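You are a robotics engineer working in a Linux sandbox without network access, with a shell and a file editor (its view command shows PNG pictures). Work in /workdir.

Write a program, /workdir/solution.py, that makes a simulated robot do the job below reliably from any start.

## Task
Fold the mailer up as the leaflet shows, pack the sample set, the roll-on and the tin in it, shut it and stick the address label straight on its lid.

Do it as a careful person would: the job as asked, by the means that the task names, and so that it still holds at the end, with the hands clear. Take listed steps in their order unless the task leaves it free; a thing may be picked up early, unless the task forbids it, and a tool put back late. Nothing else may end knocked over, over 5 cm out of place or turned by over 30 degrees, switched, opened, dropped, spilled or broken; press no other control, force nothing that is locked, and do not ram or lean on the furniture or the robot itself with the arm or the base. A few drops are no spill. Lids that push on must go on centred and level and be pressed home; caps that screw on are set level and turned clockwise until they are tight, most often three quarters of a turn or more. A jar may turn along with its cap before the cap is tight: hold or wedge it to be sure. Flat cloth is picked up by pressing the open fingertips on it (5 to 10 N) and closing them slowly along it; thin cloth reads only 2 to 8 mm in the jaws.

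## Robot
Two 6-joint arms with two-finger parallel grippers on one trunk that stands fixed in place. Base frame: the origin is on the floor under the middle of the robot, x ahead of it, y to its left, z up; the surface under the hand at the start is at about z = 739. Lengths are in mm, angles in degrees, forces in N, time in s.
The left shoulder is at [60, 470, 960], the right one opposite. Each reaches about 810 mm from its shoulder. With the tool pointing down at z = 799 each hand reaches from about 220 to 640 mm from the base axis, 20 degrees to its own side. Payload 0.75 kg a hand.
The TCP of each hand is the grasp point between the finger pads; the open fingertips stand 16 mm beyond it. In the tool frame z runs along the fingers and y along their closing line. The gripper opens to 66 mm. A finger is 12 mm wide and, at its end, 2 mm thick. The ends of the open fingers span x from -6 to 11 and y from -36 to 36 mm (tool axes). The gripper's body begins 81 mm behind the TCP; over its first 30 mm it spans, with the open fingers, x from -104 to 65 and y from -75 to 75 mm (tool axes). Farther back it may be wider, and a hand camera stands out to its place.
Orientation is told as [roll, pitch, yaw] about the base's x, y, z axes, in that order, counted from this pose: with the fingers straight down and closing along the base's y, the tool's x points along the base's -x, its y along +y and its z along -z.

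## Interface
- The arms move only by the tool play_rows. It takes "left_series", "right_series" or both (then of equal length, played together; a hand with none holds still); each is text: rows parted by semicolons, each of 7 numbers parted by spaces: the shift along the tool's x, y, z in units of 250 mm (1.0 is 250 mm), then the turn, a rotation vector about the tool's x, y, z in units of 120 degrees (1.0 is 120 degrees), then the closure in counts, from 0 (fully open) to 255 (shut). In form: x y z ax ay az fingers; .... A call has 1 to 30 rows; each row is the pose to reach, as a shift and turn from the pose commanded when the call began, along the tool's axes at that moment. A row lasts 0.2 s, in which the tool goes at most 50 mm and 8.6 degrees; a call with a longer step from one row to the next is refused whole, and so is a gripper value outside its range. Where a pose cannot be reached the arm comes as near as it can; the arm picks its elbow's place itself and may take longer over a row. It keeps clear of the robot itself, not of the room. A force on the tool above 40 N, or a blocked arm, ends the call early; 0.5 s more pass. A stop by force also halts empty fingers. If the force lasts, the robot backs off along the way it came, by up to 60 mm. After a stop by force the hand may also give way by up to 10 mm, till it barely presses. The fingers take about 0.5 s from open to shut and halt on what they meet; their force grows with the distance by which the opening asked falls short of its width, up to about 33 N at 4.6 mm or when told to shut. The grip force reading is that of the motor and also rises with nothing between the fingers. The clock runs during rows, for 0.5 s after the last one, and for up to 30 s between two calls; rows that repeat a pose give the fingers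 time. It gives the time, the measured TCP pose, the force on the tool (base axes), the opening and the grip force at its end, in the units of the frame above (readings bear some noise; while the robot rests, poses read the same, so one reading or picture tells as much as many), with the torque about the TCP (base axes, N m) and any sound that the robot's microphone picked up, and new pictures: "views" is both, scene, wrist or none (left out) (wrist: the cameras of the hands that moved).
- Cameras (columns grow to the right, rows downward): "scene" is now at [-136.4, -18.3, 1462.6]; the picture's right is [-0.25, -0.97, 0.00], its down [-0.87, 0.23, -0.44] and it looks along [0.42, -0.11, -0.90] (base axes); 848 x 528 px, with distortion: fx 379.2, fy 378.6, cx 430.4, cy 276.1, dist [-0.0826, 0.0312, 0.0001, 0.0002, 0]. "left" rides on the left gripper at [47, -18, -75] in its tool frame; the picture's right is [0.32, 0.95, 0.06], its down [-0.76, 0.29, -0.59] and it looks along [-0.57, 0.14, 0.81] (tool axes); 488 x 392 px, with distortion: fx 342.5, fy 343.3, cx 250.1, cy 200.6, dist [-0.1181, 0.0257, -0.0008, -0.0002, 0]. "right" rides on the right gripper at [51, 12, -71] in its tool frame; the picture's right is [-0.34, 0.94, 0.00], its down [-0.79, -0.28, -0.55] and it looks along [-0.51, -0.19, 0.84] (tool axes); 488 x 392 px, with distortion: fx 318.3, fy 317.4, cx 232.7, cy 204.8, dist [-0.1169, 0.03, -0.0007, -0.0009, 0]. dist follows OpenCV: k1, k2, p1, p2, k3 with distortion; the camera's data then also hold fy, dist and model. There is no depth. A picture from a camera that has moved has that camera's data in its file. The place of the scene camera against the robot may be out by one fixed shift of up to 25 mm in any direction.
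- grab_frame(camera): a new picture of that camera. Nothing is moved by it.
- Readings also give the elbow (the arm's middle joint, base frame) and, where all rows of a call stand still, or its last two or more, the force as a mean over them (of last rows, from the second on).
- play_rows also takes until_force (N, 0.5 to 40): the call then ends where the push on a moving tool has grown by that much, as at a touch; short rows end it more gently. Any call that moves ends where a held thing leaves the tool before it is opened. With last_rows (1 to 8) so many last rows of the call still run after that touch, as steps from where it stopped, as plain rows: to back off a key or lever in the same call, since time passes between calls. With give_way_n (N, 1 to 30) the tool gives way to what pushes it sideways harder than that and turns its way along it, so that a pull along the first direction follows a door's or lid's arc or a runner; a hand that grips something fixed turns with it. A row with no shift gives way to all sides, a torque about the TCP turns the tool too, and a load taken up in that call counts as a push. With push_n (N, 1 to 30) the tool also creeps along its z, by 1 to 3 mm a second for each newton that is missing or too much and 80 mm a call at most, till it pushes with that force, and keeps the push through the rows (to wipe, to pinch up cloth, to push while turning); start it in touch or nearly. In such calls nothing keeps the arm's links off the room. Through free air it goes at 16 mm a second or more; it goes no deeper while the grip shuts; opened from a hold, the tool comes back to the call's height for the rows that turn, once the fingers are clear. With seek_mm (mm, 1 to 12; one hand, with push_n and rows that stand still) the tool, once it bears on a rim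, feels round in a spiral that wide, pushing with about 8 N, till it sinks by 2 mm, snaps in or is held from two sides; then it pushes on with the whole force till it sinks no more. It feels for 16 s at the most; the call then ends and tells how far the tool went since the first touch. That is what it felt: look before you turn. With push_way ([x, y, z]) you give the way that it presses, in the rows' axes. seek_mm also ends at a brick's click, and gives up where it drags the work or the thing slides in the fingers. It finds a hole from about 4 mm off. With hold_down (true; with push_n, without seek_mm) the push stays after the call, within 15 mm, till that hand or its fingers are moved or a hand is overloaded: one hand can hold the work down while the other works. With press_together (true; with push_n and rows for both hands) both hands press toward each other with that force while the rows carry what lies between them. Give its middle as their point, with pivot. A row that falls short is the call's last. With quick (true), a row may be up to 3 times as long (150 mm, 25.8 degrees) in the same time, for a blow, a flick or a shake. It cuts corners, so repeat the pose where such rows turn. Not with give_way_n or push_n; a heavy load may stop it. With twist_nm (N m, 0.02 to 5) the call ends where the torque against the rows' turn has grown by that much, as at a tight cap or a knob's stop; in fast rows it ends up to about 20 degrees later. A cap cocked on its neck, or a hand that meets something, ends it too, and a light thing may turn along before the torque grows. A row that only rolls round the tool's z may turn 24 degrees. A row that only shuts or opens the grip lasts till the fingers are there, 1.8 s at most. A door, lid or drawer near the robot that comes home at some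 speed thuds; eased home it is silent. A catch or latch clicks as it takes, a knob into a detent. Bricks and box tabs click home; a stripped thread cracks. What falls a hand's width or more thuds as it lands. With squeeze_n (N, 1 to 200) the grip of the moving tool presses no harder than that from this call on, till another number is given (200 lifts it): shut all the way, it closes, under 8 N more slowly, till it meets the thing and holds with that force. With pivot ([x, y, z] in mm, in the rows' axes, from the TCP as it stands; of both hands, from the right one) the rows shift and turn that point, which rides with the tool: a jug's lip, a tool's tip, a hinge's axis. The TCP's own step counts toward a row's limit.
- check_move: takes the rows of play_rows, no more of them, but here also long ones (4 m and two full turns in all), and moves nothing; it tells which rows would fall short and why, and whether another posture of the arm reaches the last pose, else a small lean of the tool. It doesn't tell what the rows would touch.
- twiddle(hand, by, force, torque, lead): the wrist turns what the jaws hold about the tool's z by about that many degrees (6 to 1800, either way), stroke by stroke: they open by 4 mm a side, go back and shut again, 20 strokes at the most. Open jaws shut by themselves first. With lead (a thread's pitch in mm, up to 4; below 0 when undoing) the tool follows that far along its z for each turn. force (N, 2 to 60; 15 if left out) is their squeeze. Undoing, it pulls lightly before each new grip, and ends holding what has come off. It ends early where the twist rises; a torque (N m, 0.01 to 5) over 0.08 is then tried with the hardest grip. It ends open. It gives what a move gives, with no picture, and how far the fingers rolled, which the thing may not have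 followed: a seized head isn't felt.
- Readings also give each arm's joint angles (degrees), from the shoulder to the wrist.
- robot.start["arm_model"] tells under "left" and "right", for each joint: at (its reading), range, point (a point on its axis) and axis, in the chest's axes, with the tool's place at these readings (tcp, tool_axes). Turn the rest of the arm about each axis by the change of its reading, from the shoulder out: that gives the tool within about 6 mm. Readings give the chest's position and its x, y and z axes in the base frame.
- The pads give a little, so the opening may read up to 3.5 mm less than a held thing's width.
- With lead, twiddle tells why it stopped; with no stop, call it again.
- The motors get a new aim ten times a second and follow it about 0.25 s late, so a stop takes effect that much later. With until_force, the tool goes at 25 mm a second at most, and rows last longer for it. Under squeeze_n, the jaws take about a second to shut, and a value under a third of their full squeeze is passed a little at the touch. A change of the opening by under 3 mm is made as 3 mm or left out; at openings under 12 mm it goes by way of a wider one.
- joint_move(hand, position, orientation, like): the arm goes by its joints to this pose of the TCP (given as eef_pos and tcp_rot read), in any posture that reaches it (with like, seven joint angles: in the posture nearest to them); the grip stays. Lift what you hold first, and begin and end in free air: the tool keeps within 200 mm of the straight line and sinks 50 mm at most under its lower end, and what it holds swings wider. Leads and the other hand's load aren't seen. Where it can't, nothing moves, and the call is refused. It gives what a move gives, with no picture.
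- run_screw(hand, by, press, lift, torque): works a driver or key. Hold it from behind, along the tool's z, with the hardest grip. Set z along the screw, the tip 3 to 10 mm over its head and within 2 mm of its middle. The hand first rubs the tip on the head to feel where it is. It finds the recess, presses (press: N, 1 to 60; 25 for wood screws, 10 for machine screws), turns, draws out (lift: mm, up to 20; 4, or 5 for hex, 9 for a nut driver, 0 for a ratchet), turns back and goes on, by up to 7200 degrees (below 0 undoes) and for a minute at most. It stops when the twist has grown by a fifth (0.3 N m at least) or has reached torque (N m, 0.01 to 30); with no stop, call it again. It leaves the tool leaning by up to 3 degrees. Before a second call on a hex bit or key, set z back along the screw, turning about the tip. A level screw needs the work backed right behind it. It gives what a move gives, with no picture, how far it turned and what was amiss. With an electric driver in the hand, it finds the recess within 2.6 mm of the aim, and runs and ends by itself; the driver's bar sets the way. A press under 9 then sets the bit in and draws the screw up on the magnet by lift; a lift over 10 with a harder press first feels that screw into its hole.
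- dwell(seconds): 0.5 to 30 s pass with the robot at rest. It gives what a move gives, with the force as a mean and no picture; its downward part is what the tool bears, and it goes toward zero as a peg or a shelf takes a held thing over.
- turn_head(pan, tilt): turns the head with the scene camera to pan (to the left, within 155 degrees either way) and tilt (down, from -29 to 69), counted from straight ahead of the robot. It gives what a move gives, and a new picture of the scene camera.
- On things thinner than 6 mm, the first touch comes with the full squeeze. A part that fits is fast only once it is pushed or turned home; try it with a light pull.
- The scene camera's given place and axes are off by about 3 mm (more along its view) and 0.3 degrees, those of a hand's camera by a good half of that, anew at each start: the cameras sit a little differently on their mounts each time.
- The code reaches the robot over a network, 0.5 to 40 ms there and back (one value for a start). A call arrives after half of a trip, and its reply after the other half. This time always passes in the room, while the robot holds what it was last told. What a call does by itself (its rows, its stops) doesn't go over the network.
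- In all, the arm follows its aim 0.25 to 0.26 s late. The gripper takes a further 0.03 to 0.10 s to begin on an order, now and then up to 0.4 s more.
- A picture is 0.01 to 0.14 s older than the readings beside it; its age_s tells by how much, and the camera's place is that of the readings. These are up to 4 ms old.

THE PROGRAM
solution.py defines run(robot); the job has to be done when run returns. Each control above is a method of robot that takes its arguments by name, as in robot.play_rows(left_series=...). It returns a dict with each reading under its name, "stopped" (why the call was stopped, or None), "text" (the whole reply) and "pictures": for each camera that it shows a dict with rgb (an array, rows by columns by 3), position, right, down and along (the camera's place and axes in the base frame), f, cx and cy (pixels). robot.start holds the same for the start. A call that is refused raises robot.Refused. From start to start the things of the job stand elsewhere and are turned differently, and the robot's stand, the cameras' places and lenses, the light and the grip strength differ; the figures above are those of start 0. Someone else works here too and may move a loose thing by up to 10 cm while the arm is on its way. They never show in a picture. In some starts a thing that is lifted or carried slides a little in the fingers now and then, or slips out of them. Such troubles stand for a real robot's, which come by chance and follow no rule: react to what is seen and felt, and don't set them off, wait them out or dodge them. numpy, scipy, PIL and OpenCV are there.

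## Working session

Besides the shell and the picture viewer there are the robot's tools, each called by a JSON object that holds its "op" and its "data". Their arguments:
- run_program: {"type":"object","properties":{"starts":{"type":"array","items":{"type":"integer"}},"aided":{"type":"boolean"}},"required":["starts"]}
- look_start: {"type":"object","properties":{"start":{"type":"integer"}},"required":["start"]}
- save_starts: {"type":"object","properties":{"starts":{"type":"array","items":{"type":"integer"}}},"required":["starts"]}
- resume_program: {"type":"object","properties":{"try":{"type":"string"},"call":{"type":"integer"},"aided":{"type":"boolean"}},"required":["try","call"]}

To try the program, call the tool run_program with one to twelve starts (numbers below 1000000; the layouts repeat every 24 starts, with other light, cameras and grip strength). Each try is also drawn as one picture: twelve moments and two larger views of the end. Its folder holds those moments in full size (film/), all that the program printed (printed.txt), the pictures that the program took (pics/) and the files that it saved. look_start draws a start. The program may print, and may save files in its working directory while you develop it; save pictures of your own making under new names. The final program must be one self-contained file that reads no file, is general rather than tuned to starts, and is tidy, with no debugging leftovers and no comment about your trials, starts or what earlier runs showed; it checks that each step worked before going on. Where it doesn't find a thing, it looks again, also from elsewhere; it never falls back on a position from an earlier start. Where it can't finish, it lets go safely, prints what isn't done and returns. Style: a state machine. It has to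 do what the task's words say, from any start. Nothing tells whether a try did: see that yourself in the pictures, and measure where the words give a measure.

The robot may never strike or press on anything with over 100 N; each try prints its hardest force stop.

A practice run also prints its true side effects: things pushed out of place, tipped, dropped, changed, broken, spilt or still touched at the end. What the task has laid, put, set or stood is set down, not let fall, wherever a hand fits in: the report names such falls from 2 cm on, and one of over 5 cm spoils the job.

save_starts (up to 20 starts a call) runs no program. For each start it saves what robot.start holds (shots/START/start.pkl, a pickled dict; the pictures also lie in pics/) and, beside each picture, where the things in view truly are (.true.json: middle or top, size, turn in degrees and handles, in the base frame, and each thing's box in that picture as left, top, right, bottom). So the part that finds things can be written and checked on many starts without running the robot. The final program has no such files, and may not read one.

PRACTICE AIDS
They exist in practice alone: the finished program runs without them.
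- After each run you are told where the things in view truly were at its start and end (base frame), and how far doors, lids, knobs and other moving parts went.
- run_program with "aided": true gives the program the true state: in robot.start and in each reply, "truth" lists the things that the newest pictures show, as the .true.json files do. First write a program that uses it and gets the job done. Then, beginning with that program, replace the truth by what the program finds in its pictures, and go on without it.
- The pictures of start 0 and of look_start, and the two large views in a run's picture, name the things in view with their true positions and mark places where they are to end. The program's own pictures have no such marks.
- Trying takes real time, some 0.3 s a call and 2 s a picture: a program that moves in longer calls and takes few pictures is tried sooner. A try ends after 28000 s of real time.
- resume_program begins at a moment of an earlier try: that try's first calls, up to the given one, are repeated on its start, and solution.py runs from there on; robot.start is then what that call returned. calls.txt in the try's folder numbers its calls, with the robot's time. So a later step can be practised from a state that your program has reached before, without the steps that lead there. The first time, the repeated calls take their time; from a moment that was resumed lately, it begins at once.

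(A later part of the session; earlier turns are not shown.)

```bash
cd /workdir/dev && cat src/60_hands.py
```

```text
# ---------------------------------------------------------------- handwork on the mailer

CREASE_STIFFNESS = 0.024
SETTING_TIME = 8
FULL_SQUEEZE = 200


def spring_force(name, fold, rest, radius):
    """About how hard a panel pushes back, at this distance from its crease."""
    return CREASE_STIFFNESS * PANELS[name].width * np.clip(fold - rest, 0, 8 + 0.4 * fold) / radius


def on_face(mailer, name, point, axes, gap=0.0):
    """The shut fingertips against the outer face of a panel, at a point of the blank. The axes are in the mailer's frame."""
    frame, axes = mailer.frame(name), mailer.place[:3, :3] @ axes
    bulge = np.abs(frame[:3, 2] @ axes) @ (6, 2, 0)
    return fingertip_at(apply(frame, (*point, -bulge - gap)), axes)


def astride(way, frame, gap):
    """Keeps the leading fingertip of this way where it is, and opens the jaws till the other is behind a panel."""
    axes, tip = way.pose[:3, :3], apply(way.pose, (0, 0, FINGERTIP))
    slope = axes[:, 1] @ frame[:3, 2]
    opening = np.clip((apply(inverse(frame), tip)[2] + gap) / abs(slope), 0, FULL_OPENING)
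    return fingertip_at(tip, axes, opening, np.sign(slope)).pushing(way.push)


def pinching(mailer, name, point, spin, opening=0.0, skew=0.0):
    """The fingers on both faces of a panel, pointing at its crease, with their ends on a point of the blank."""
    axes = turn("z", skew) @ attitude(spin, 90, heading(PANELS[name].outward))
    return fingertip_at((*point, CARD / 2), axes, opening).carried(mailer.frame(name))


class Hands:
    """Comings, goings and holds of the hands. Ways are drawn up in the mailer's frame."""

    def __init__(self, rig, eyes):
        self.rig = rig
        self.arms = rig.arms
        self.eyes = eyes

    @property
    def mailer(self):
        return self.eyes.mailer

    def tip(self, point, axes, opening=0.0, finger=0):
        return fingertip_at(point, axes, opening, finger).carried(self.mailer.place)

    def reaching(self, side, point, spin):
        """Tool axes for a fingertip at this point of the table: leant toward the shoulder as far as the reach asks."""
        back = self.arms[side].shoulder - point[:2]
        return attitude(spin, np.interp(np.linalg.norm(back), (540, 690), (0, 50)), heading(back))

    def station(self, side, way):
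        """The same attitude at the hand's waiting place, where it has room to turn."""
        return Way(pose((350, np.clip(self.mailer.place[1, 3], -60, 60) + SIDES[side] * 280, 230), way.pose[:3, :3]), way.opening)

    def prepare(self, side, *ways):
        if self.arms[side].hold:
            self.release(side)
        self.rig.swing(side, [self.station(side, ways[0]), *ways])

    def approach(self, side, plan, *loose):
        """Takes the hand to the first way of a plan (lists of ways), looks from there and draws the plan up afresh."""
        ways = sum(plan(), [])
        self.prepare(side, *ways)
        self.rig.move(side, ways[0])
        self.eyes.observe(side, *loose)
        check(gap(plan()[0][0].pose, ways[0].pose)[0] < 50, "the mailer is no longer as it was")
        return plan()

    def leave(self, side, *ways, looking_at=()):
        """Follows these ways, looks at the folds that are named, and goes to the hand's station."""
        if looking_at:
            self.rig.move(side, *ways)
            self.eyes.observe(side, *looking_at)
            ways = ways[-1:]
        self.rig.move(side, *ways, self.station(side, ways[-1]))

    def release(self, side):
        """Unloads a hand, opens it unless it only presses, and takes it away."""
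        arm = self.arms[side]
        hold, arm.hold = arm.hold, None
        way = Way(arm.pose, arm.aim.opening)
        free = way if hold == Hold.PRESS else way.opened(max(way.opening, arm.opening + 16))
        self.rig.move(side, way, free, squeeze_n=FULL_SQUEEZE)
        clear = np.clip(200 - way.pose[2, 3], 0, 110)
        self.leave(side, free.raised(clear) if way.pose[2, 2] < -0.75 else free.withdrawn(0.8 * clear))

    def hold_down(self, side, point, axes, force, opening=0.0):
        way = self.tip(point, axes, opening)
        self.prepare(side, way.raised(110), way)
        self.touch_down({side: way}, force)
        self.arms[side].hold = Hold.PRESS

    def touch_down(self, ways, force, height=110):
        """Sets the fingertips down and presses from where they have come to rest."""
        self.rig.move_both({side: [*map(way.raised, (height, 12, 4, 1.5)), way.raised(1.5).pushing((0, 0, -5))] for side, way in ways.items()})
        self.rig.move_both({side: [Way(self.arms[side].pose, way.opening).pushing((0, 0, -force))] for side, way in ways.items()})

    def drag(self, sides, start, goal):
        """Slides what these hands press on or grip from one place on the table to another."""
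        paths = {}
        for side in sides:
            ways = [self.arms[side].aim.carried(blend(start, goal, t) @ inverse(start)) for t in np.linspace(0, 1, 7)]
            paths[side] = [b.pushing((0, 0, -6) + 2.5 * unit(b.pose[:3, 3] - a.pose[:3, 3])) for a, b in zip(ways, ways[1:])]
        self.rig.move_both(paths, speed=50)


class Folding(Hands):
    """The motions that fold the mailer."""

    def slide_blank(self, goal):
        """Slides the blank over the table with a fingertip of each hand."""
        holds = {}
        for side, s in SIDES.items():
            on_wall, on_ear = apply(self.mailer.place, [(30, s * 150, CARD), (100, s * 125, CARD)])
            point = on_wall if on_wall[0] > 290 else on_ear
            holds[side] = fingertip_at(point, self.reaching(side, point, heading(self.mailer.place[:3, 0])))
            self.prepare(side, holds[side], holds[side].carried(goal @ inverse(self.mailer.place)))
        self.touch_down(holds, 6)
        self.drag(SIDES, self.mailer.place, goal)
        self.eyes.mailer = self.mailer.moved(goal)
        self.rig.move_both({side: [arm.aim.raised(5), arm.aim.raised(100), self.station(side, arm.aim)] for side, arm in self.arms.items()})
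        self.eyes.observe()

    def slide_held(self, side, goal):
        """Slides the mailer with the hand that holds it."""
        arm = self.arms[side]
        held = arm.aim
        self.drag([side], self.mailer.place, goal)
        self.rig.move(side, Way(arm.pose, held.opening, held.push))
        self.eyes.mailer = self.mailer.moved(goal)
        self.eyes.observe()

    def flap_finger(self, name, along, spin, rake=0.0):
        """Gives the ways of the outer open finger at a flap's free edge: by fold, distance beyond the edge and lean."""
        panel = PANELS[name]
        finger = int(np.sign(attitude(spin)[:, 1] @ panel.outward))

        def way(fold, beyond, lean=12, opening=FULL_OPENING):
            point = apply(panel.swing(fold), (*panel.point(along, panel.length + beyond), 0))
            return self.tip(point, attitude(spin, lean, heading(panel.outward)) @ turn("y", -rake), opening, finger)

        return way

    def crank(self, flaps, along, far, force):
        """Lifts flat flaps, one for each hand, off the table by friction on their free edges and lets them spring back."""
        fingers = {side: self.flap_finger(name, along, 0) for side, name in flaps.items()}

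        def inward(finger, fold):
            return unit(finger(fold, 0).pose[:3, 3] - finger(fold, 1).pose[:3, 3])

        def each(path, speed):
            self.rig.move_both({side: path(finger, self.arms[side]) for side, finger in fingers.items()}, speed)

        def down(finger, arm):
            return [*map(finger(0, 7).raised, (60, 10, 3)), finger(0, 7).raised(1).pushing((0, 0, -4))]

        def up_to_edge(finger, arm):
            table = 1 + arm.lag[2]
            against = finger(0, -4).raised(table)
            return [finger(0, 7).raised(table), against, against, against.pushing(3 * inward(finger, 0))]

        def arc(finger, arm):
            shift = arm.pose[:3, 3] - finger(0, 0).pose[:3, 3]
            return [finger(fold, 0).shifted(shift).pushing(force * inward(finger, fold)) for fold in (0, 0, *steps(0, far, 9))]

        for side, finger in fingers.items():
            self.approach(side, lambda: [[finger(0, 7).raised(110), finger(0, 7)]])
        each(down, 160)
        each(up_to_edge, 15)
        each(arc, 100)
        each(lambda finger, arm: [finger(far, 12), finger(25, 14)], 100)
        for side, name in flaps.items():
            self.leave(side, self.arms[side].aim.raised(80), looking_at=[name])

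    def lift_back_wall(self, far=80):
        """Slips a finger under the cranked left back ear, pinches the ear and lifts the back wall by it."""
        wall, ear = "back wall", "left back ear"
        finger = self.flap_finger(ear, 102, 0, 8)

        def grip(fold, bend, lifting):
            mailer = self.mailer.folded({wall: fold, ear: bend})
            force = lifting * spring_force(wall, fold, 0, 90) * mailer.frame(wall)[:3, 2]
            return pinching(mailer, ear, (106, 122), 0, 0, -22).pushing(force)

        def plan():
            under = [finger(fold, beyond, 40) for fold, beyond in ((8, 14), (5, 6), (5, -7), (17, -14), (32, -22), (48, -28))]
            return ([under[0].raised(90), *under], [grip(fold, 51 - fold / 3, True) for fold in steps(0, far, 6)],
                    [grip(fold, 28, False) for fold in steps(far - 6, far - 38, 10)])

        under, lift, lower = self.approach("left", plan)
        self.rig.move("left", *under[:2])
        self.rig.move("left", *under[1:], lift[0].opened(8), lift[0], speed=50)
        self.rig.move("left", *lift, speed=80)
        self.rig.wait(SETTING_TIME)
        self.rig.move("left", *lower, lower[-1].opened(20), speed=80)
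        self.leave("left", lower[-1].opened(20).withdrawn(70), looking_at=[wall, ear])

    def lift_front_wall(self, far=58):
        """Rocks the blank by its back wall, so that a finger gets under the front wall, and bends that wall up."""
        name, axes = "front wall", attitude(90, 18, 90)
        finger = self.flap_finger(name, 25, 90, 20)

        def rocking(degrees):
            point = apply(PANELS["back wall"].swing(self.mailer.folds["back wall"] - degrees), (118, 50, CARD + 2))
            return self.tip(point, axes, FULL_OPENING, -1)

        def under(fold, force):
            return finger(fold, -11, 18).pushing(force * self.mailer.place[:3, :3] @ (cos(fold / 2), 0, sin(fold / 2)))

        self.approach("right", lambda: [[finger(11, 9, 18).raised(110), finger(11, 9, 18)]])
        self.approach("left", lambda: [[rocking(0).shifted((-40, 60, 70)), rocking(0)]], "back wall")
        self.rig.move("right", finger(11, 9, 18))
        self.rig.move("left", rocking(-20), rocking(0), rocking(13), speed=60)
        self.rig.move("right", under(11, 0), speed=40)
        self.rig.move("left", rocking(0), rocking(-10), speed=25)
        floor = self.tip((28, 50, CARD + 2), axes)
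        self.rig.move_both({"left": [floor.raised(40), floor.raised(12), floor, floor.pushing((0, 0, -10)), floor.pushing((0, 0, -20))],
                            "right": [*(under(11, force) for force in (0, 0, 1.5, 3)), *(under(fold, 3.5) for fold in steps(11, far, 6))]}, 80)
        self.arms["left"].hold = Hold.PRESS
        self.rig.wait(SETTING_TIME / 2)
        self.leave("right", under(30, 0), finger(15, 9, 18), finger(15, 9, 18).raised(90), looking_at=[name])

    def fold_front_wall(self, far):
        name = "front wall"
        finger = self.flap_finger(name, 25, 90, 20)

        def over(fold, rest):
            beyond, lean = (np.interp(fold, (rest - 6, rest + 25, rest + 60, 160), values) for values in ((-1, -6, -12, -12), (13, 15, 20, 35)))
            force = spring_force(name, fold, 0, 71 + beyond) * self.mailer.folded({name: max(fold, 60)}).frame(name)[:3, 2]
            return finger(fold, beyond, lean, np.interp(fold, (60, 110), (66, 30))).pushing(force)

        def plan():
            rest = self.mailer.folds[name]
            start = finger(rest - 8, 8, 13)
            return [start.raised(110), start], [over(fold, rest) for fold in steps(rest - 8, far, 6)]

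        down, ways = self.approach("right", plan)
        self.rig.move("right", *down)
        self.rig.move("right", *ways, speed=80)
        self.rig.wait(SETTING_TIME)
        back = [finger(fold, -12, 25, 30) for fold in steps(far, 75, 10)]
        self.leave("right", *back, back[-1].raised(70), looking_at=[name, "right front ear", "left front ear"])

    def hold_back_wall(self, upright=92):
        """Raises the back wall with a finger of the left hand behind it, and shuts the jaws on it."""
        def behind(fold, depth, gap=0.0):
            frame = self.mailer.folded({"back wall": fold}).frame("back wall")
            axes = turn("x", np.interp(fold, (28, 70), (25, 0))) @ turn("z", np.interp(fold, (28, 90), (-11, -23))) @ attitude(0, 90, 90)
            way = fingertip_at((116, 95 - depth, -gap), axes, np.interp(fold, (45, 85), (50, 14)), 1).carried(frame)
            return way.pushing(spring_force("back wall", fold, self.mailer.folds["back wall"], 57) * frame[:3, 2])

        def plan():
            rest = self.mailer.folds["back wall"]
            start = behind(rest, 12, 6)
            return [start.withdrawn(90), start], [behind(fold, np.interp(fold, (rest, upright), (12, 18))) for fold in steps(rest, upright, 6)]

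        near, lift = self.approach("left", plan)
        shut = Way(lift[-1].pose @ pose((0, (lift[-1].opening - CARD) / 2, 0)), 0, lift[-1].push)
        self.rig.move("left", *near)
        self.rig.move("left", *lift, shut, shut, speed=80)
        self.rig.move("left", Way(self.arms["left"].pose).pushing((0, 0, -6)))
        self.arms["left"].hold = Hold.GRIP
        self.eyes.expect({"back wall": 90, "left back ear": 0})

    def roll_in(self, side, name, along, far):
        """One finger folds a back ear or a wing in while the other comes to back the upright panel that it hangs on."""
        s = SIDES[side]

        def way(fold, gap=0.0):
            mailer, radius = self.mailer.folded({name: fold}), np.interp(fold, (60, 120), (40, 32))
            spin, lean, toward = (np.interp(fold, (0, 90), values) for values in ((-66, -84), (54, 63), (62, 84)))
            force = spring_force(name, fold, self.mailer.folds[name], radius) * mailer.frame(name)[:3, 2] * (gap == 0)
            wall = mailer.frame(PANELS[name].parent)
            force -= min(0, force @ wall[:3, 2]) * wall[:3, 2]
            leading = on_face(mailer, name, PANELS[name].point(along, radius), attitude(s * spin, lean, s * toward), gap)
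            return astride(leading.pushing(force), wall, np.interp(fold, (30, 80, 110, 135), (0, 9, 9, 0)) + gap)

        def plan():
            rest = self.mailer.folds[name]
            return [way(rest, 10).withdrawn(60), way(rest, 10)], [way(fold) for fold in steps(rest, far, 7)]

        near, over = self.approach(side, plan, name)
        self.rig.move(side, *near)
        self.rig.move(side, *over, speed=80)
        self.rig.wait(SETTING_TIME)
        self.leave(side, way(120, 4), way(100, 4), way(90, 10), way(90, 10).withdrawn(80), looking_at=[name])

    def roll_back_ear(self, side, far):
        self.roll_in(side, side + " back ear", 104, far)

    def roll_wing(self, side, far):
        self.roll_in(side, side + " lid wing", 198, far)

    def twist(self, side, name, point, spin, skew, far):
        """Takes a flap by its faces, turns it well over, and lets go where it will come to rest."""
        def grip(fold, opening=0.0):
            rest, wall = self.mailer.folds[name], self.mailer.folds["front wall"]
            mailer = self.mailer.folded({name: fold, "front wall": np.interp(fold, (rest, rest + 30), (wall, min(wall, 88)))})
            return pinching(mailer, name, point, spin, opening, skew)

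        def plan():
            rest = self.mailer.folds[name]
            return [grip(rest, 32).withdrawn(75), grip(rest, 32)], [grip(fold) for fold in steps(rest, far, 6.5)]

        near, over = self.approach(side, plan, name)
        self.rig.move(side, *near, over[0], *over)
        self.rig.wait(SETTING_TIME)
        back = min(far - 35, 90)
        free = grip(back - 6, 28)
        self.leave(side, *map(grip, steps(far, back, 6.5)), free, free.withdrawn(80), looking_at=[name])

    def twist_front_ear(self, side, far):
        self.twist(side, side + " front ear", (-107, SIDES[side] * 133), 0, SIDES[side] * 104, far)

    def twist_wing(self, side, far):
        self.twist(side, side + " lid wing", (203, SIDES[side] * 131), 0, SIDES[side] * -48, far)

    def twist_tuck(self, far):
        self.twist("right", "tuck flap", (284, -66), 90, -70, far)

    def side_finger(self, side, finger, v, z, lean, opening):
        """A fingertip (the inner one +1, the outer one -1) at a side wall, the jaws closing across the wall."""
        s = SIDES[side]
        rake = np.interp(v, (100, 200), (-12, 6))
        return self.tip((-35, s * v, z), attitude(180, lean, s * 90) @ turn("y", rake), opening, s * finger)

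    def raise_side(self, side):
        """Slips a finger under a side wall and bends it up, so that it stays clear of the table."""
        def plan():
            path = [self.side_finger(side, -1, *key, FULL_OPENING) for key in
                    ((255, 3, 25), (240, 3, 25), (232, 25, 30), (212, 52, 35), (180, 80, 35), (140, 98, 35), (105, 100, 35))]
            return [path[0].raised(100), path[0].raised(8)], path

        down, path = self.approach(side, plan)
        self.rig.move(side, *down)
        self.rig.move(side, *path, speed=90)
        self.rig.move(side, path[-2], path[-3], path[-3].withdrawn(15), path[-3].withdrawn(30).raised(50))
        self.eyes.observe(side, side + " outer wall", side + " inner wall")

    def roll_side(self, side, steep=69):
        """Rolls a raised side wall up over the ears and down inside them; ends with the jaws shut on its top."""
        def riding(lean, force):
            depth = np.interp(lean, (0, steep), (20, 9))
            way = self.side_finger(side, 1, 90.5 - depth * sin(lean), 74 - depth * cos(lean), lean, (9.3 + depth * sin(lean)) / cos(lean))
            return way.pushing(self.mailer.place[:3, :3] @ (0, -SIDES[side] * 0.12 * force * sin(lean), -force))

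        up = [self.side_finger(side, 1, *key) for key in
              ((222, 34, 42, 0), (180, 36, 42, 0), (163, 62, 50, 15), (135, 83, 60, 35), (100, 92, 68, 55), (83, 90, steep, 58))]
        over = [riding(steep, 0), *[riding(lean, np.interp(lean, (0, 50), (8, 18))) for lean in steps(steep, 0, 9)]]
        self.rig.move(side, up[0].raised(110), up[0])
        self.rig.move(side, *up, *over, over[-1].opened(0), speed=70)
        self.eyes.expect({f"{side} {name}": 90 for name in ("outer wall", "wall top", "inner wall", "front ear", "back ear")})
        self.eyes.observe()

    def latch_side(self, side):
        """Squeezes the inner wall's foot out to its slots and presses the wall down till the tabs click in."""
        arm, clicks = self.arms[side], self.rig.clicks

        def clamp(z, opening):
            return self.side_finger(side, -1, 99.8, z, 0, opening)

        self.rig.move(side, clamp(60, 16), clamp(40, 26), clamp(12, 38), speed=50)
        self.rig.move(side, clamp(13, 20), clamp(15, 9), clamp(16, 9).opened(0), speed=15)
        self.rig.move(side, clamp(14, 13), clamp(35, 13), speed=40)
        for _ in range(3):
            self.rig.move(side, clamp(35, 13), clamp(35, 9).opened(0), squeeze_n=16)
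            for force in (20, 28):
                self.rig.move(side, Way(arm.pose).pushing((0, 0, -force)), speed=40)
            if self.rig.clicks >= clicks + 2:
                self.rig.wait(SETTING_TIME)
                break
            self.rig.move(side, Way(arm.pose), Way(arm.pose, 13), squeeze_n=FULL_SQUEEZE)
        self.release(side)

    def hold_floor(self, side):
        self.hold_down(side, (-18, SIDES[side] * 50, CARD), attitude(180), 18)

    def hold_wall_top(self, side):
        s = SIDES[side]
        self.hold_down(side, (-30, s * 89.5, 78), attitude(-s * 90, 35, s * 90), 16, 30)

    def shut_lid(self):
        """With one finger on the tuck flap and one behind the lid, leads the flap in behind the front wall; then presses the lid."""
        def axes(lid):
            return turn("y", np.interp(lid, (0, 55), (0, -20))) @ attitude(90, 40, -90)

        def fork(lid, tuck, gap=0.0):
            mailer = self.mailer.folded({"lid": lid, "tuck flap": tuck})
            leading = on_face(mailer, "tuck flap", (284, -35), axes(lid), gap)
            return astride(leading, mailer.frame("lid"), np.interp(tuck, (70, 100), (8, 1)) + gap)

        def pressing(lid):
            way = on_face(self.mailer.folded({"lid": lid}), "lid", (208, -35), axes(lid))
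            return Way(way.pose @ pose((0, FULL_OPENING / 2, 0)), FULL_OPENING)

        def plan():
            folds = self.mailer.folds
            level = 180 - folds["back wall"]
            keys = np.array([(folds["lid"], folds["tuck flap"]), (20, 85), (40, 106), (level - 38, 112), (level - 24, 108)])
            above = fork(*keys[0], 10)
            return ([above.withdrawn(60).shifted((0, -80, 0)), above.withdrawn(50), above],
                    [fork(*(a + (b - a) * t)) for a, b in zip(keys, keys[1:]) for t in (0.25, 0.5, 0.75, 1)],
                    [pressing(lid) for lid in steps(level - 22, level + 1, 5)])

        near, lead, press = self.approach("right", plan)
        self.rig.move("right", *near)
        self.rig.move("right", *lead, speed=60)
        self.rig.move("right", *press, press[-1].pushing((0, 0, -4)), speed=60)
        self.rig.wait(SETTING_TIME)
        self.eyes.expect(dict.fromkeys(("lid", "tuck flap", "left lid wing", "right lid wing"), 90))
        self.leave("right", press[-1].raised(70), looking_at=["lid"])
```

```bash
cd /workdir/dev && cat src/70_carrying.py src/80_job.py
```

```text
# ---------------------------------------------------------------- the goods and the label

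TABLE = Grid((190, -200), (700, 460), 4)
GOODS_SQUEEZE = 12
PACKING_RAKES = (15, 21, 9)
PARKING_RAKES = (20, 10, 30, 0, -15)
LABEL_SPOT = (2, -17)


def room_around(polygons):
    """How far (mm) each cell of the table is from the nearest of these outlines."""
    return np.minimum(cv2.distanceTransform(1 - TABLE.cover(polygons), cv2.DIST_L2, 5) * TABLE.step, 99)


def room_for(solid, yaw, room):
    """The least room under the solid, for each cell of the table on which it might be set."""
    footprint = Grid((-64, -64), (65, 65), TABLE.step).cover([replace(solid, place=spot(0, 0, yaw)).corners()])
    return cv2.erode(np.float32(room), footprint)


def swept(outlines, *places):
    """The outlines at many stages of a slide through these places."""
    return [apply(blend(a, b, t), np.insert(outline, 2, 0, 1))
            for a, b in zip(places, places[1:]) for t in np.linspace(0, 1, 12) for outline in outlines]


class Carrying(Hands):
    """The left hand's work with the goods."""

    def plan_parking(self, needed, wanted):
        """The moves that get all goods out of the room that is needed now and, if they can, out of that wanted later."""
        points, needed, wanted = TABLE.points(), room_around(needed), room_around(wanted)
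        awkward = (np.interp(points[..., 0], (266, 274, 500, 540), (9000, 70, 20, 0))
                   + np.interp(apply(inverse(self.eyes.table_edge), points)[..., 1], (-50, -33, -29), (0, 30, 9000)))
        to_leaflet = -15 - apply(inverse(self.eyes.leaflet), points)[..., 1]

        def in_the_way(solid):
            under = TABLE.cover([solid.corners()]) > 0
            return 9000 * (needed[under].min(initial=99) < 7) + 1500 * (wanted[under].min(initial=99) < 7)

        def spots(solid, others):
            room = np.minimum.reduce([needed, room_around(other.corners() for other in others) - 4, to_leaflet])
            for yaw, least_x in ((90, 0), (125, 0), (130, 592)):
                reach = np.linalg.norm(TABLE.xy + 60 * vec(cos(yaw), sin(yaw)) - self.arms["left"].shoulder, axis=-1)
                cost = (100 + awkward + 9000 * (points[..., 0] < least_x) + np.interp(reach, (450, 560, 572, 580), (0, 80, 300, 9000))
                        + np.interp(room_for(solid, yaw, room), (0, 7, 14, 30), (9000, 900, 30, 0))
                        + np.interp(room_for(solid, yaw, wanted), (8, 14), (1500, 0)))
                if cost.min() < 9000:
                    yield cost.min(), spot(*TABLE.xy.reshape(-1, 2)[cost.argmin()], yaw)

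        def plans(waiting, parked):
            yield sum(map(in_the_way, waiting.values())), []
            for name, solid in waiting.items():
                rest = {key: other for key, other in waiting.items() if key != name}
                for cost, place in spots(solid, [*rest.values(), *parked]):
                    more, moves = cheapest(plans(rest, [*parked, replace(solid, place=place)]))
                    yield cost + more, [(name, place), *moves]

        return cheapest(plans(self.eyes.goods, []))[1]

    def clearance(self, way, *but):
        """How far (mm) the hand stays from the things round it."""
        gaps = []
        for name, (frame, low, high) in self.eyes.obstacles().items():
            points = apply(inverse(frame) @ way.pose, hand_points(way.opening))
            gaps.append(99 if name in but else np.linalg.norm(points - np.clip(points, low, high), axis=1).min())
        return min(gaps)

    def grasp(self, solid, rake):
        axes = attitude() @ turn("y", rake)
        return fingertip_at((0, 0, 3 + 6 * abs(sin(rake))), axes, min(solid.size[1] + 16, FULL_OPENING)).carried(solid.place)

    def viewpoint(self, way):
        """Back from a way and tipped, so that the hand's camera sees all that will lie between the fingers."""
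        return Way(way.pose @ pose((0, 0, -160), turn("y", 12)) @ pose((0, 0, 75)), FULL_OPENING)

    def choose_grasp(self, name, solid, rakes, onward):
        """The solid turned the way round, and the rake, with which it can be taken and carried along the onward ways."""
        options = []
        for yaw, (rank, rake) in itertools.product(range(0, 360, 20 if solid.round else 180), enumerate(rakes)):
            turned = replace(solid, place=solid.place @ spot(0, 0, yaw))
            way = self.grasp(turned, rake)
            clearance = min(self.clearance(way, name), self.clearance(self.viewpoint(way), name))
            if clearance > 2:
                options.append((rank + abs(wrap(heading(turned.place[:3, 0]) - 110)) / 30 - min(clearance, 12), turned, rake))
        for _, turned, rake in sorted(options, key=lambda option: option[0])[:12]:
            way = self.grasp(turned, rake)
            if self.arms["left"].can_follow([self.station("left", way), self.viewpoint(way), way, *onward(turned, rake)]):
                return turned, rake
        return None, None

    def come_over(self, way, *then):
        """Takes the hand from its station to a way, round the mailer's upright lid."""
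        self.prepare("left", self.round_lid(way), way, *then)
        self.rig.move("left", self.round_lid(way), way)

    def round_lid(self, way):
        x, y, z = way.pose[:3, 3]
        return way.shifted((0, max(0, self.mailer.place[1, 3] + 270 - y), max(0, 130 - z)))

    def look_closely(self, name):
        """Finds one of the goods with the left hand's camera, or else with the scene camera. Tells if it lay as expected."""
        expected = self.eyes.goods[name]
        middle = expected.place[:2, 3]
        found = self.eyes.search(expected, self.eyes.picture("left"), Grid(middle - 70, middle + 71, 2))
        if not found:
            self.leave("left", self.round_lid(self.arms["left"].aim))
        self.eyes.goods[name] = found or self.eyes.seek(name, expected, GOODS_AREA, "left")
        return found

    def draw_nearer(self, name, rakes, onward):
        """Slides one of the goods with the fingertips to where it can be grasped."""
        solid, arm = self.eyes.goods[name], self.arms["left"]
        start = solid.place[:3, 3]
        low = [corners for corners in self.mailer.corners() if corners[:, 2].min() < 20]
        room = room_around(low + [other.corners() for key, other in self.eyes.goods.items() if key != name])
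        toward = heading(arm.shoulder - start[:2])
        for distance, swerve in itertools.product(range(30, 181, 25), (0, -25, 25, -50, 50, -90, 90, -135, 135, 180)):
            goal = spot(distance * cos(toward + swerve), distance * sin(toward + swerve)) @ solid.place
            short = replace(solid, place=blend(solid.place, goal, 1 - 12 / distance))
            if (room[TABLE.cover(swept([solid.outline], solid.place, goal)[4:]) > 0].min(initial=99) > 2
                    and apply(inverse(self.eyes.table_edge), goal[:3, 3])[1] < -35 and self.choose_grasp(name, short, rakes, onward)[0]):
                way = fingertip_at(start + (0, 0, solid.height + 2), self.reaching("left", start, toward + 180))
                self.come_over(way.raised(110), way, way.carried(goal @ inverse(solid.place)))
                self.touch_down({"left": way}, 6)
                self.drag(["left"], solid.place, goal)
                self.leave("left", arm.aim.raised(5), arm.aim.raised(60), self.round_lid(arm.aim.raised(60)))
                self.eyes.goods[name] = self.eyes.seek(name, solid, GOODS_AREA, "left")
                return
        raise Trouble(f"the {name} lies where it cannot be grasped")

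    def carry(self, name, rakes, onward):
        """Picks one of the goods up and carries it along the onward ways, the last of which sets it down."""
        arm = self.arms["left"]
        if not self.choose_grasp(name, self.eyes.goods[name], rakes, onward)[0]:
            self.draw_nearer(name, rakes, onward)
        solid, rake = self.choose_grasp(name, self.eyes.goods[name], rakes, onward)
        check(solid, f"the {name} is still out of grasp")
        self.come_over(self.viewpoint(self.grasp(solid, rake)), self.grasp(solid, rake), *onward(solid, rake))
        seen = self.look_closely(name)
        check(seen, f"the {name} has been moved")
        yaw = heading(solid.place[:3, 0])
        solid = replace(seen, place=spot(*seen.place[:2, 3], yaw + (not seen.round) * wrap(heading(seen.place[:3, 0]) - yaw, 180)))
        way, path = self.grasp(solid, rake), [way.opened(0) for way in onward(solid, rake)]
        self.rig.move("left", way.raised(30))
        self.rig.move("left", way.raised(8), way, speed=60)
        check(arm.lag[2] < 6, f"the fingers do not pass the {name}")
        self.rig.move("left", way.opened(0), squeeze_n=GOODS_SQUEEZE)
        check(abs(arm.opening - solid.size[1]) < 7, f"the {name} is not between the fingers")
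        width = arm.opening
        self.rig.move("left", *path[:-2], speed=120)
        self.rig.move("left", *path[-2:], speed=50)
        held = arm.opening > width - 6
        self.rig.move("left", path[-1].opened(width + 9), squeeze_n=FULL_SQUEEZE)
        check(held, f"the {name} has slipped out of the fingers")

    def park(self, name, place):
        def onward(solid, rake):
            there = self.grasp(replace(solid, place=place), rake)
            return [self.grasp(solid, rake).raised(35), there.raised(35), there.raised(8), there.raised(-1)]

        self.carry(name, PARKING_RAKES, onward)
        self.eyes.goods[name] = replace(self.eyes.goods[name], place=place)
        way = self.arms["left"].aim
        self.rig.move("left", way.raised(30), self.viewpoint(way))
        if self.look_closely(name):
            self.leave("left", self.round_lid(self.viewpoint(way)))

    def pack(self, name):
        """Lays one of the goods in the mailer. The first is pushed to the left, the second to the right, the last goes between."""
        widths = [solid.size[1] for solid in self.eyes.packed.values()]
        side = (1, -1, 0)[len(widths)]
        lane = 24 * side if side else (widths[1] - widths[0]) / 2

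        def inside(way, u, v, z):
            return way.shifted(self.mailer.place[:3, :3] @ (u, v - lane, z))

        def onward(solid, rake):
            lifted = self.grasp(solid, rake).raised(35)
            there = self.grasp(replace(solid, place=self.mailer.place @ spot(0, lane, 180)), rake).raised(CARD)
            return [lifted, self.round_lid(lifted), inside(there, -15, 260, 100), inside(there, -8, lane, 100), *map(there.raised, (85, 8, -1))]

        self.carry(name, PACKING_RAKES, onward)
        solid, way = self.eyes.goods.pop(name), self.arms["left"].aim
        shut, width = way.opened(0), solid.size[1]
        self.eyes.packed[name] = replace(solid, place=pose((0, side * (82 - width / 2) if side else lane, CARD)))
        if side:
            behind = lane - side * (width / 2 + 10)
            self.rig.move("left", way.raised(25), *(inside(shut, 0, behind, z) for z in (25, 25, 3)), speed=80)
            self.rig.move("left", inside(shut, 0, side * (77 - width), 3), inside(shut, 0, side * (66 - width), 5), speed=40)
        over = inside(way.opened(30), -5, 0, 130)
        self.rig.move("left", self.arms["left"].aim.raised(25), over)
        self.eyes.observe("left")
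        self.leave("left", over.shifted((-10, 150, 20)))


class Labelling(Hands):
    """Takes the label off its feeder and sticks it on the lid."""

    def laying(self, u, z, opening=0.0):
        return self.tip((LABEL_SPOT[0] + u, LABEL_SPOT[1], z), attitude(-90, 62, 180), opening)

    def dabbing(self, u, v=0):
        return self.tip((LABEL_SPOT[0] + u, LABEL_SPOT[1] + v, 73), attitude(-90, 30, 90))

    def peel(self):
        def at_label(x, z, opening=0.0):
            return fingertip_at((x, 0, self.eyes.label.height + z), attitude(-90, 65, 180), opening).carried(self.eyes.label.place)

        self.prepare("right", at_label(-55, 60, 24), at_label(-55, 3), at_label(-29, 0))
        self.rig.move("right", at_label(-55, 60, 24))
        self.eyes.picture("right")
        self.rig.move("right", at_label(-55, 4, 24), at_label(-29, 3, 24), speed=80)
        self.eyes.picture("right")
        self.rig.move("right", *(at_label(-29, 4, opening) for opening in (12, 6, 0, 0)))
        self.arms["right"].hold = Hold.LABEL
        self.rig.move("right", at_label(-39, 6), at_label(-49, 20), speed=30)
        self.rig.move("right", at_label(-55, 70), speed=50)
        self.eyes.picture("right")

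    def stick(self):
        arm = self.arms["right"]
        down = [self.laying(u, z) for u, z in ((-20, 150), (-20, 115), (-23, 98), (-26, 88), (-28, 79))]
        self.prepare("left", self.dabbing(25).withdrawn(90), self.dabbing(25))
        self.rig.move("left", self.dabbing(25).withdrawn(90))
        if arm.room(arm.q, [arm.aim, *down]) < 2:
            self.rig.swing("right", [self.station("right", down[0]), *down])
        self.rig.move("right", *down[:2])
        self.eyes.observe("right")
        self.eyes.picture("left")
        self.rig.move("right", *down[2:], speed=30)
        self.dab(25)
        self.rig.move("right", self.laying(-28, 80, 6), self.laying(-28, 82, 14), self.laying(-28, 82, 14))
        arm.hold = None
        self.rig.move("right", self.laying(-45, 82, 14), speed=20)
        self.leave("right", self.laying(-45, 150, 14))
        for u in (0, -27):
            self.rig.move("left", self.arms["left"].aim.raised(12))
            self.dab(u)
        self.leave("left", self.dabbing(-27).raised(12), self.dabbing(0).withdrawn(110), looking_at=["lid"])

    def dab(self, u):
        way = self.dabbing(u)
        self.rig.move("left", way.raised(11), way.raised(3), way, way.pushing((0, 0, -5)), speed=80)
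# ---------------------------------------------------------------- the job

State = Enum("State", "MEASURE SURVEY LAY_OUT START_SIDE_WALLS START_BACK_WALL MOVE_UP START_FRONT_WALL FOLD_FRONT_WALL "
                      "FOLD_RIGHT_EARS ROLL_RIGHT_SIDE FOLD_LEFT_EARS ROLL_LEFT_SIDE PACK FOLD_LID_FLAPS SHUT "
                      "PEEL_LABEL STICK_LABEL DONE GIVE_UP")
TRIES = 4
LEFT_SIDE_PLACE = spot(385, -10)
PACKING_PLACE = spot(372, -6)


class Job:
    """The state machine. Each state's method does what is still missing of its step, checks it and names the next state."""

    def __init__(self, rig, eyes):
        self.rig, self.eyes = rig, eyes
        self.folding, self.carrying, self.labelling = (work(rig, eyes) for work in (Folding, Carrying, Labelling))
        self.state = State.MEASURE
        self.failures = Counter()

    def run(self):
        while self.state not in (State.DONE, State.GIVE_UP):
            self.step()

    def step(self):
        try:
            self.state = getattr(self, self.state.name.lower())()
        except Trouble as trouble:
            print(f"{self.state.name}: {trouble}")
            self.failures[self.state] += 1
            if self.failures[self.state] >= TRIES:
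                self.state = State.GIVE_UP
            self.recover()

    def recover(self):
        for side, arm in self.rig.arms.items():
            if not arm.hold or self.state == State.GIVE_UP:
                try:
                    self.folding.release(side)
                except Trouble as trouble:
                    print(f"letting go: {trouble}")

    def fold(self, name):
        return self.eyes.mailer.folds[name]

    def check_fold(self, name, least, most=180):
        check(least <= self.fold(name) <= most, f"the {name} stands at {self.fold(name):.0f} degrees")

    def lies_at(self, place, distance=14, angle=5):
        return np.all(np.less(gap(self.eyes.mailer.place, place), (distance, angle)))

    def places(self):
        """Where the mailer is to lie while it is flat, while its walls are raised, and while its right side is rolled."""
        feeder = replace(LABEL, size=vec(142, 120), place=self.eyes.label.place @ spot(31, 0)).edges()[0]
        edge = self.eyes.table_edge[1, 3]
        flat = spot(min(305, -apply(inverse(self.eyes.leaflet), (322, -65, 0))[1]), min(-65, max(edge - 340, feeder[:, 1].max() + 160)))
        beside_feeder = (feeder[:, 1] + np.interp(feeder[:, 0], (385, 420), (375, 295))).max()
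        return flat, spot(395, min(40, edge - 175)), spot(398, max(40, beside_feeder))

    def measure(self):
        for side in SIDES:
            self.eyes.clear_view(side)
        self.eyes.find_blank()
        self.eyes.calibrate_arms()
        return State.SURVEY

    def survey(self):
        self.eyes.survey_table()
        return State.LAY_OUT

    def lay_out(self):
        """Parks the goods, one at a time, and slides the blank square in front of the robot."""
        flat, *later = self.places()
        blank = [panel.outline for panel in PANELS.values()]
        low_parts = [rectangle(225, 330) - (17, 0), rectangle(120, 500)]
        wanted = swept(blank + [rectangle(70, 400) + (95, 0)], flat, flat) + swept(low_parts, flat, *later, LEFT_SIDE_PLACE)
        square = self.lies_at(flat)
        moves = self.carrying.plan_parking(wanted if square else swept(blank, self.eyes.mailer.place, flat), wanted)
        if moves:
            self.carrying.park(*moves[0])
        elif square:
            return State.START_SIDE_WALLS
        else:
            self.folding.slide_blank(flat)
            check(self.lies_at(flat), "the blank has not followed the fingers")
        return State.LAY_OUT

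    def start_side_walls(self):
        self.folding.crank({side: side + " inner wall" for side in SIDES}, 0, 64, 8)
        for side in SIDES:
            self.check_fold(side + " inner wall", 7)
        return State.START_BACK_WALL

    def start_back_wall(self):
        if self.fold("left back ear") < 9:
            self.folding.hold_down("right", (48, -20, CARD), attitude(-90), 26)
            self.folding.crank({"left": "left back ear"}, 76, 50, 10)
            self.check_fold("left back ear", 9)
        self.folding.hold_down("right", (-10, -20, CARD), attitude(-90), 20)
        self.folding.lift_back_wall()
        self.check_fold("back wall", 30)
        return State.MOVE_UP

    def move_up(self):
        self.folding.slide_blank(self.places()[1])
        check(self.lies_at(self.places()[1]), "the blank has not followed the fingers")
        return State.START_FRONT_WALL

    def start_front_wall(self):
        self.folding.lift_front_wall()
        self.check_fold("front wall", 14)
        return State.FOLD_FRONT_WALL

    def fold_front_wall(self):
        self.folding.hold_down("left", (-5, 162, CARD), attitude(90, 18, 90), 20, FULL_OPENING)
        self.folding.fold_front_wall(152)
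        self.check_fold("front wall", 78, 102)
        return State.FOLD_RIGHT_EARS

    def hold_back_wall(self):
        if self.rig.arms["left"].hold != Hold.GRIP:
            self.folding.hold_down("right", (-22, -55, CARD), attitude(-90), 20)
            self.folding.hold_back_wall()
            self.folding.release("right")
            self.folding.slide_held("left", self.places()[2])

    def fold_ears(self, side):
        for end, motion in (("back", self.folding.roll_back_ear), ("front", self.folding.twist_front_ear)):
            if self.fold(f"{side} {end} ear") < 68:
                motion(side, 155)
                self.check_fold(f"{side} {end} ear", 68)

    def roll_side(self, side):
        clicks = self.rig.clicks
        self.folding.raise_side(side)
        self.folding.roll_side(side)
        self.folding.latch_side(side)
        self.eyes.observe()
        check(self.rig.clicks >= clicks + 2, "the tabs have not clicked in")

    def fold_right_ears(self):
        self.hold_back_wall()
        self.fold_ears("right")
        return State.ROLL_RIGHT_SIDE

    def roll_right_side(self):
        self.roll_side("right")
        return State.FOLD_LEFT_EARS

    def fold_left_ears(self):
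        if self.rig.arms["left"].hold:
            self.folding.slide_held("left", LEFT_SIDE_PLACE)
        if not self.rig.arms["right"].hold:
            self.folding.hold_floor("right")
        self.fold_ears("left")
        return State.ROLL_LEFT_SIDE

    def roll_left_side(self):
        self.roll_side("left")
        self.folding.slide_held("right", PACKING_PLACE)
        self.folding.release("right")
        return State.PACK

    def pack(self):
        def effort(name):
            solid = self.eyes.goods[name]
            graspable = self.carrying.choose_grasp(name, solid, PACKING_RAKES, lambda *_: [])[0]
            return not graspable, np.linalg.norm(solid.place[:2, 3] - self.rig.arms["left"].shoulder)

        self.eyes.observe()
        self.carrying.pack(min(self.eyes.goods, key=effort))
        return State.PACK if self.eyes.goods else State.FOLD_LID_FLAPS

    def fold_lid_flaps(self):
        for side in SIDES:
            if self.fold(side + " lid wing") < 65:
                self.folding.hold_wall_top(OTHER[side])
                self.folding.twist_wing(side, 134)
                self.check_fold(side + " lid wing", 65)
            self.folding.roll_wing(side, 160)
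        self.folding.twist_tuck(100)
        self.check_fold("tuck flap", 40)
        return State.SHUT

    def shut(self):
        self.folding.shut_lid()
        self.folding.release("left")
        self.eyes.observe()
        self.check_fold("lid", 84)
        return State.PEEL_LABEL

    def peel_label(self):
        self.labelling.peel()
        return State.STICK_LABEL

    def stick_label(self):
        self.labelling.stick()
        return State.DONE


def run(robot):
    rig = Rig(robot)
    Job(rig, Eyes(rig)).run()
```

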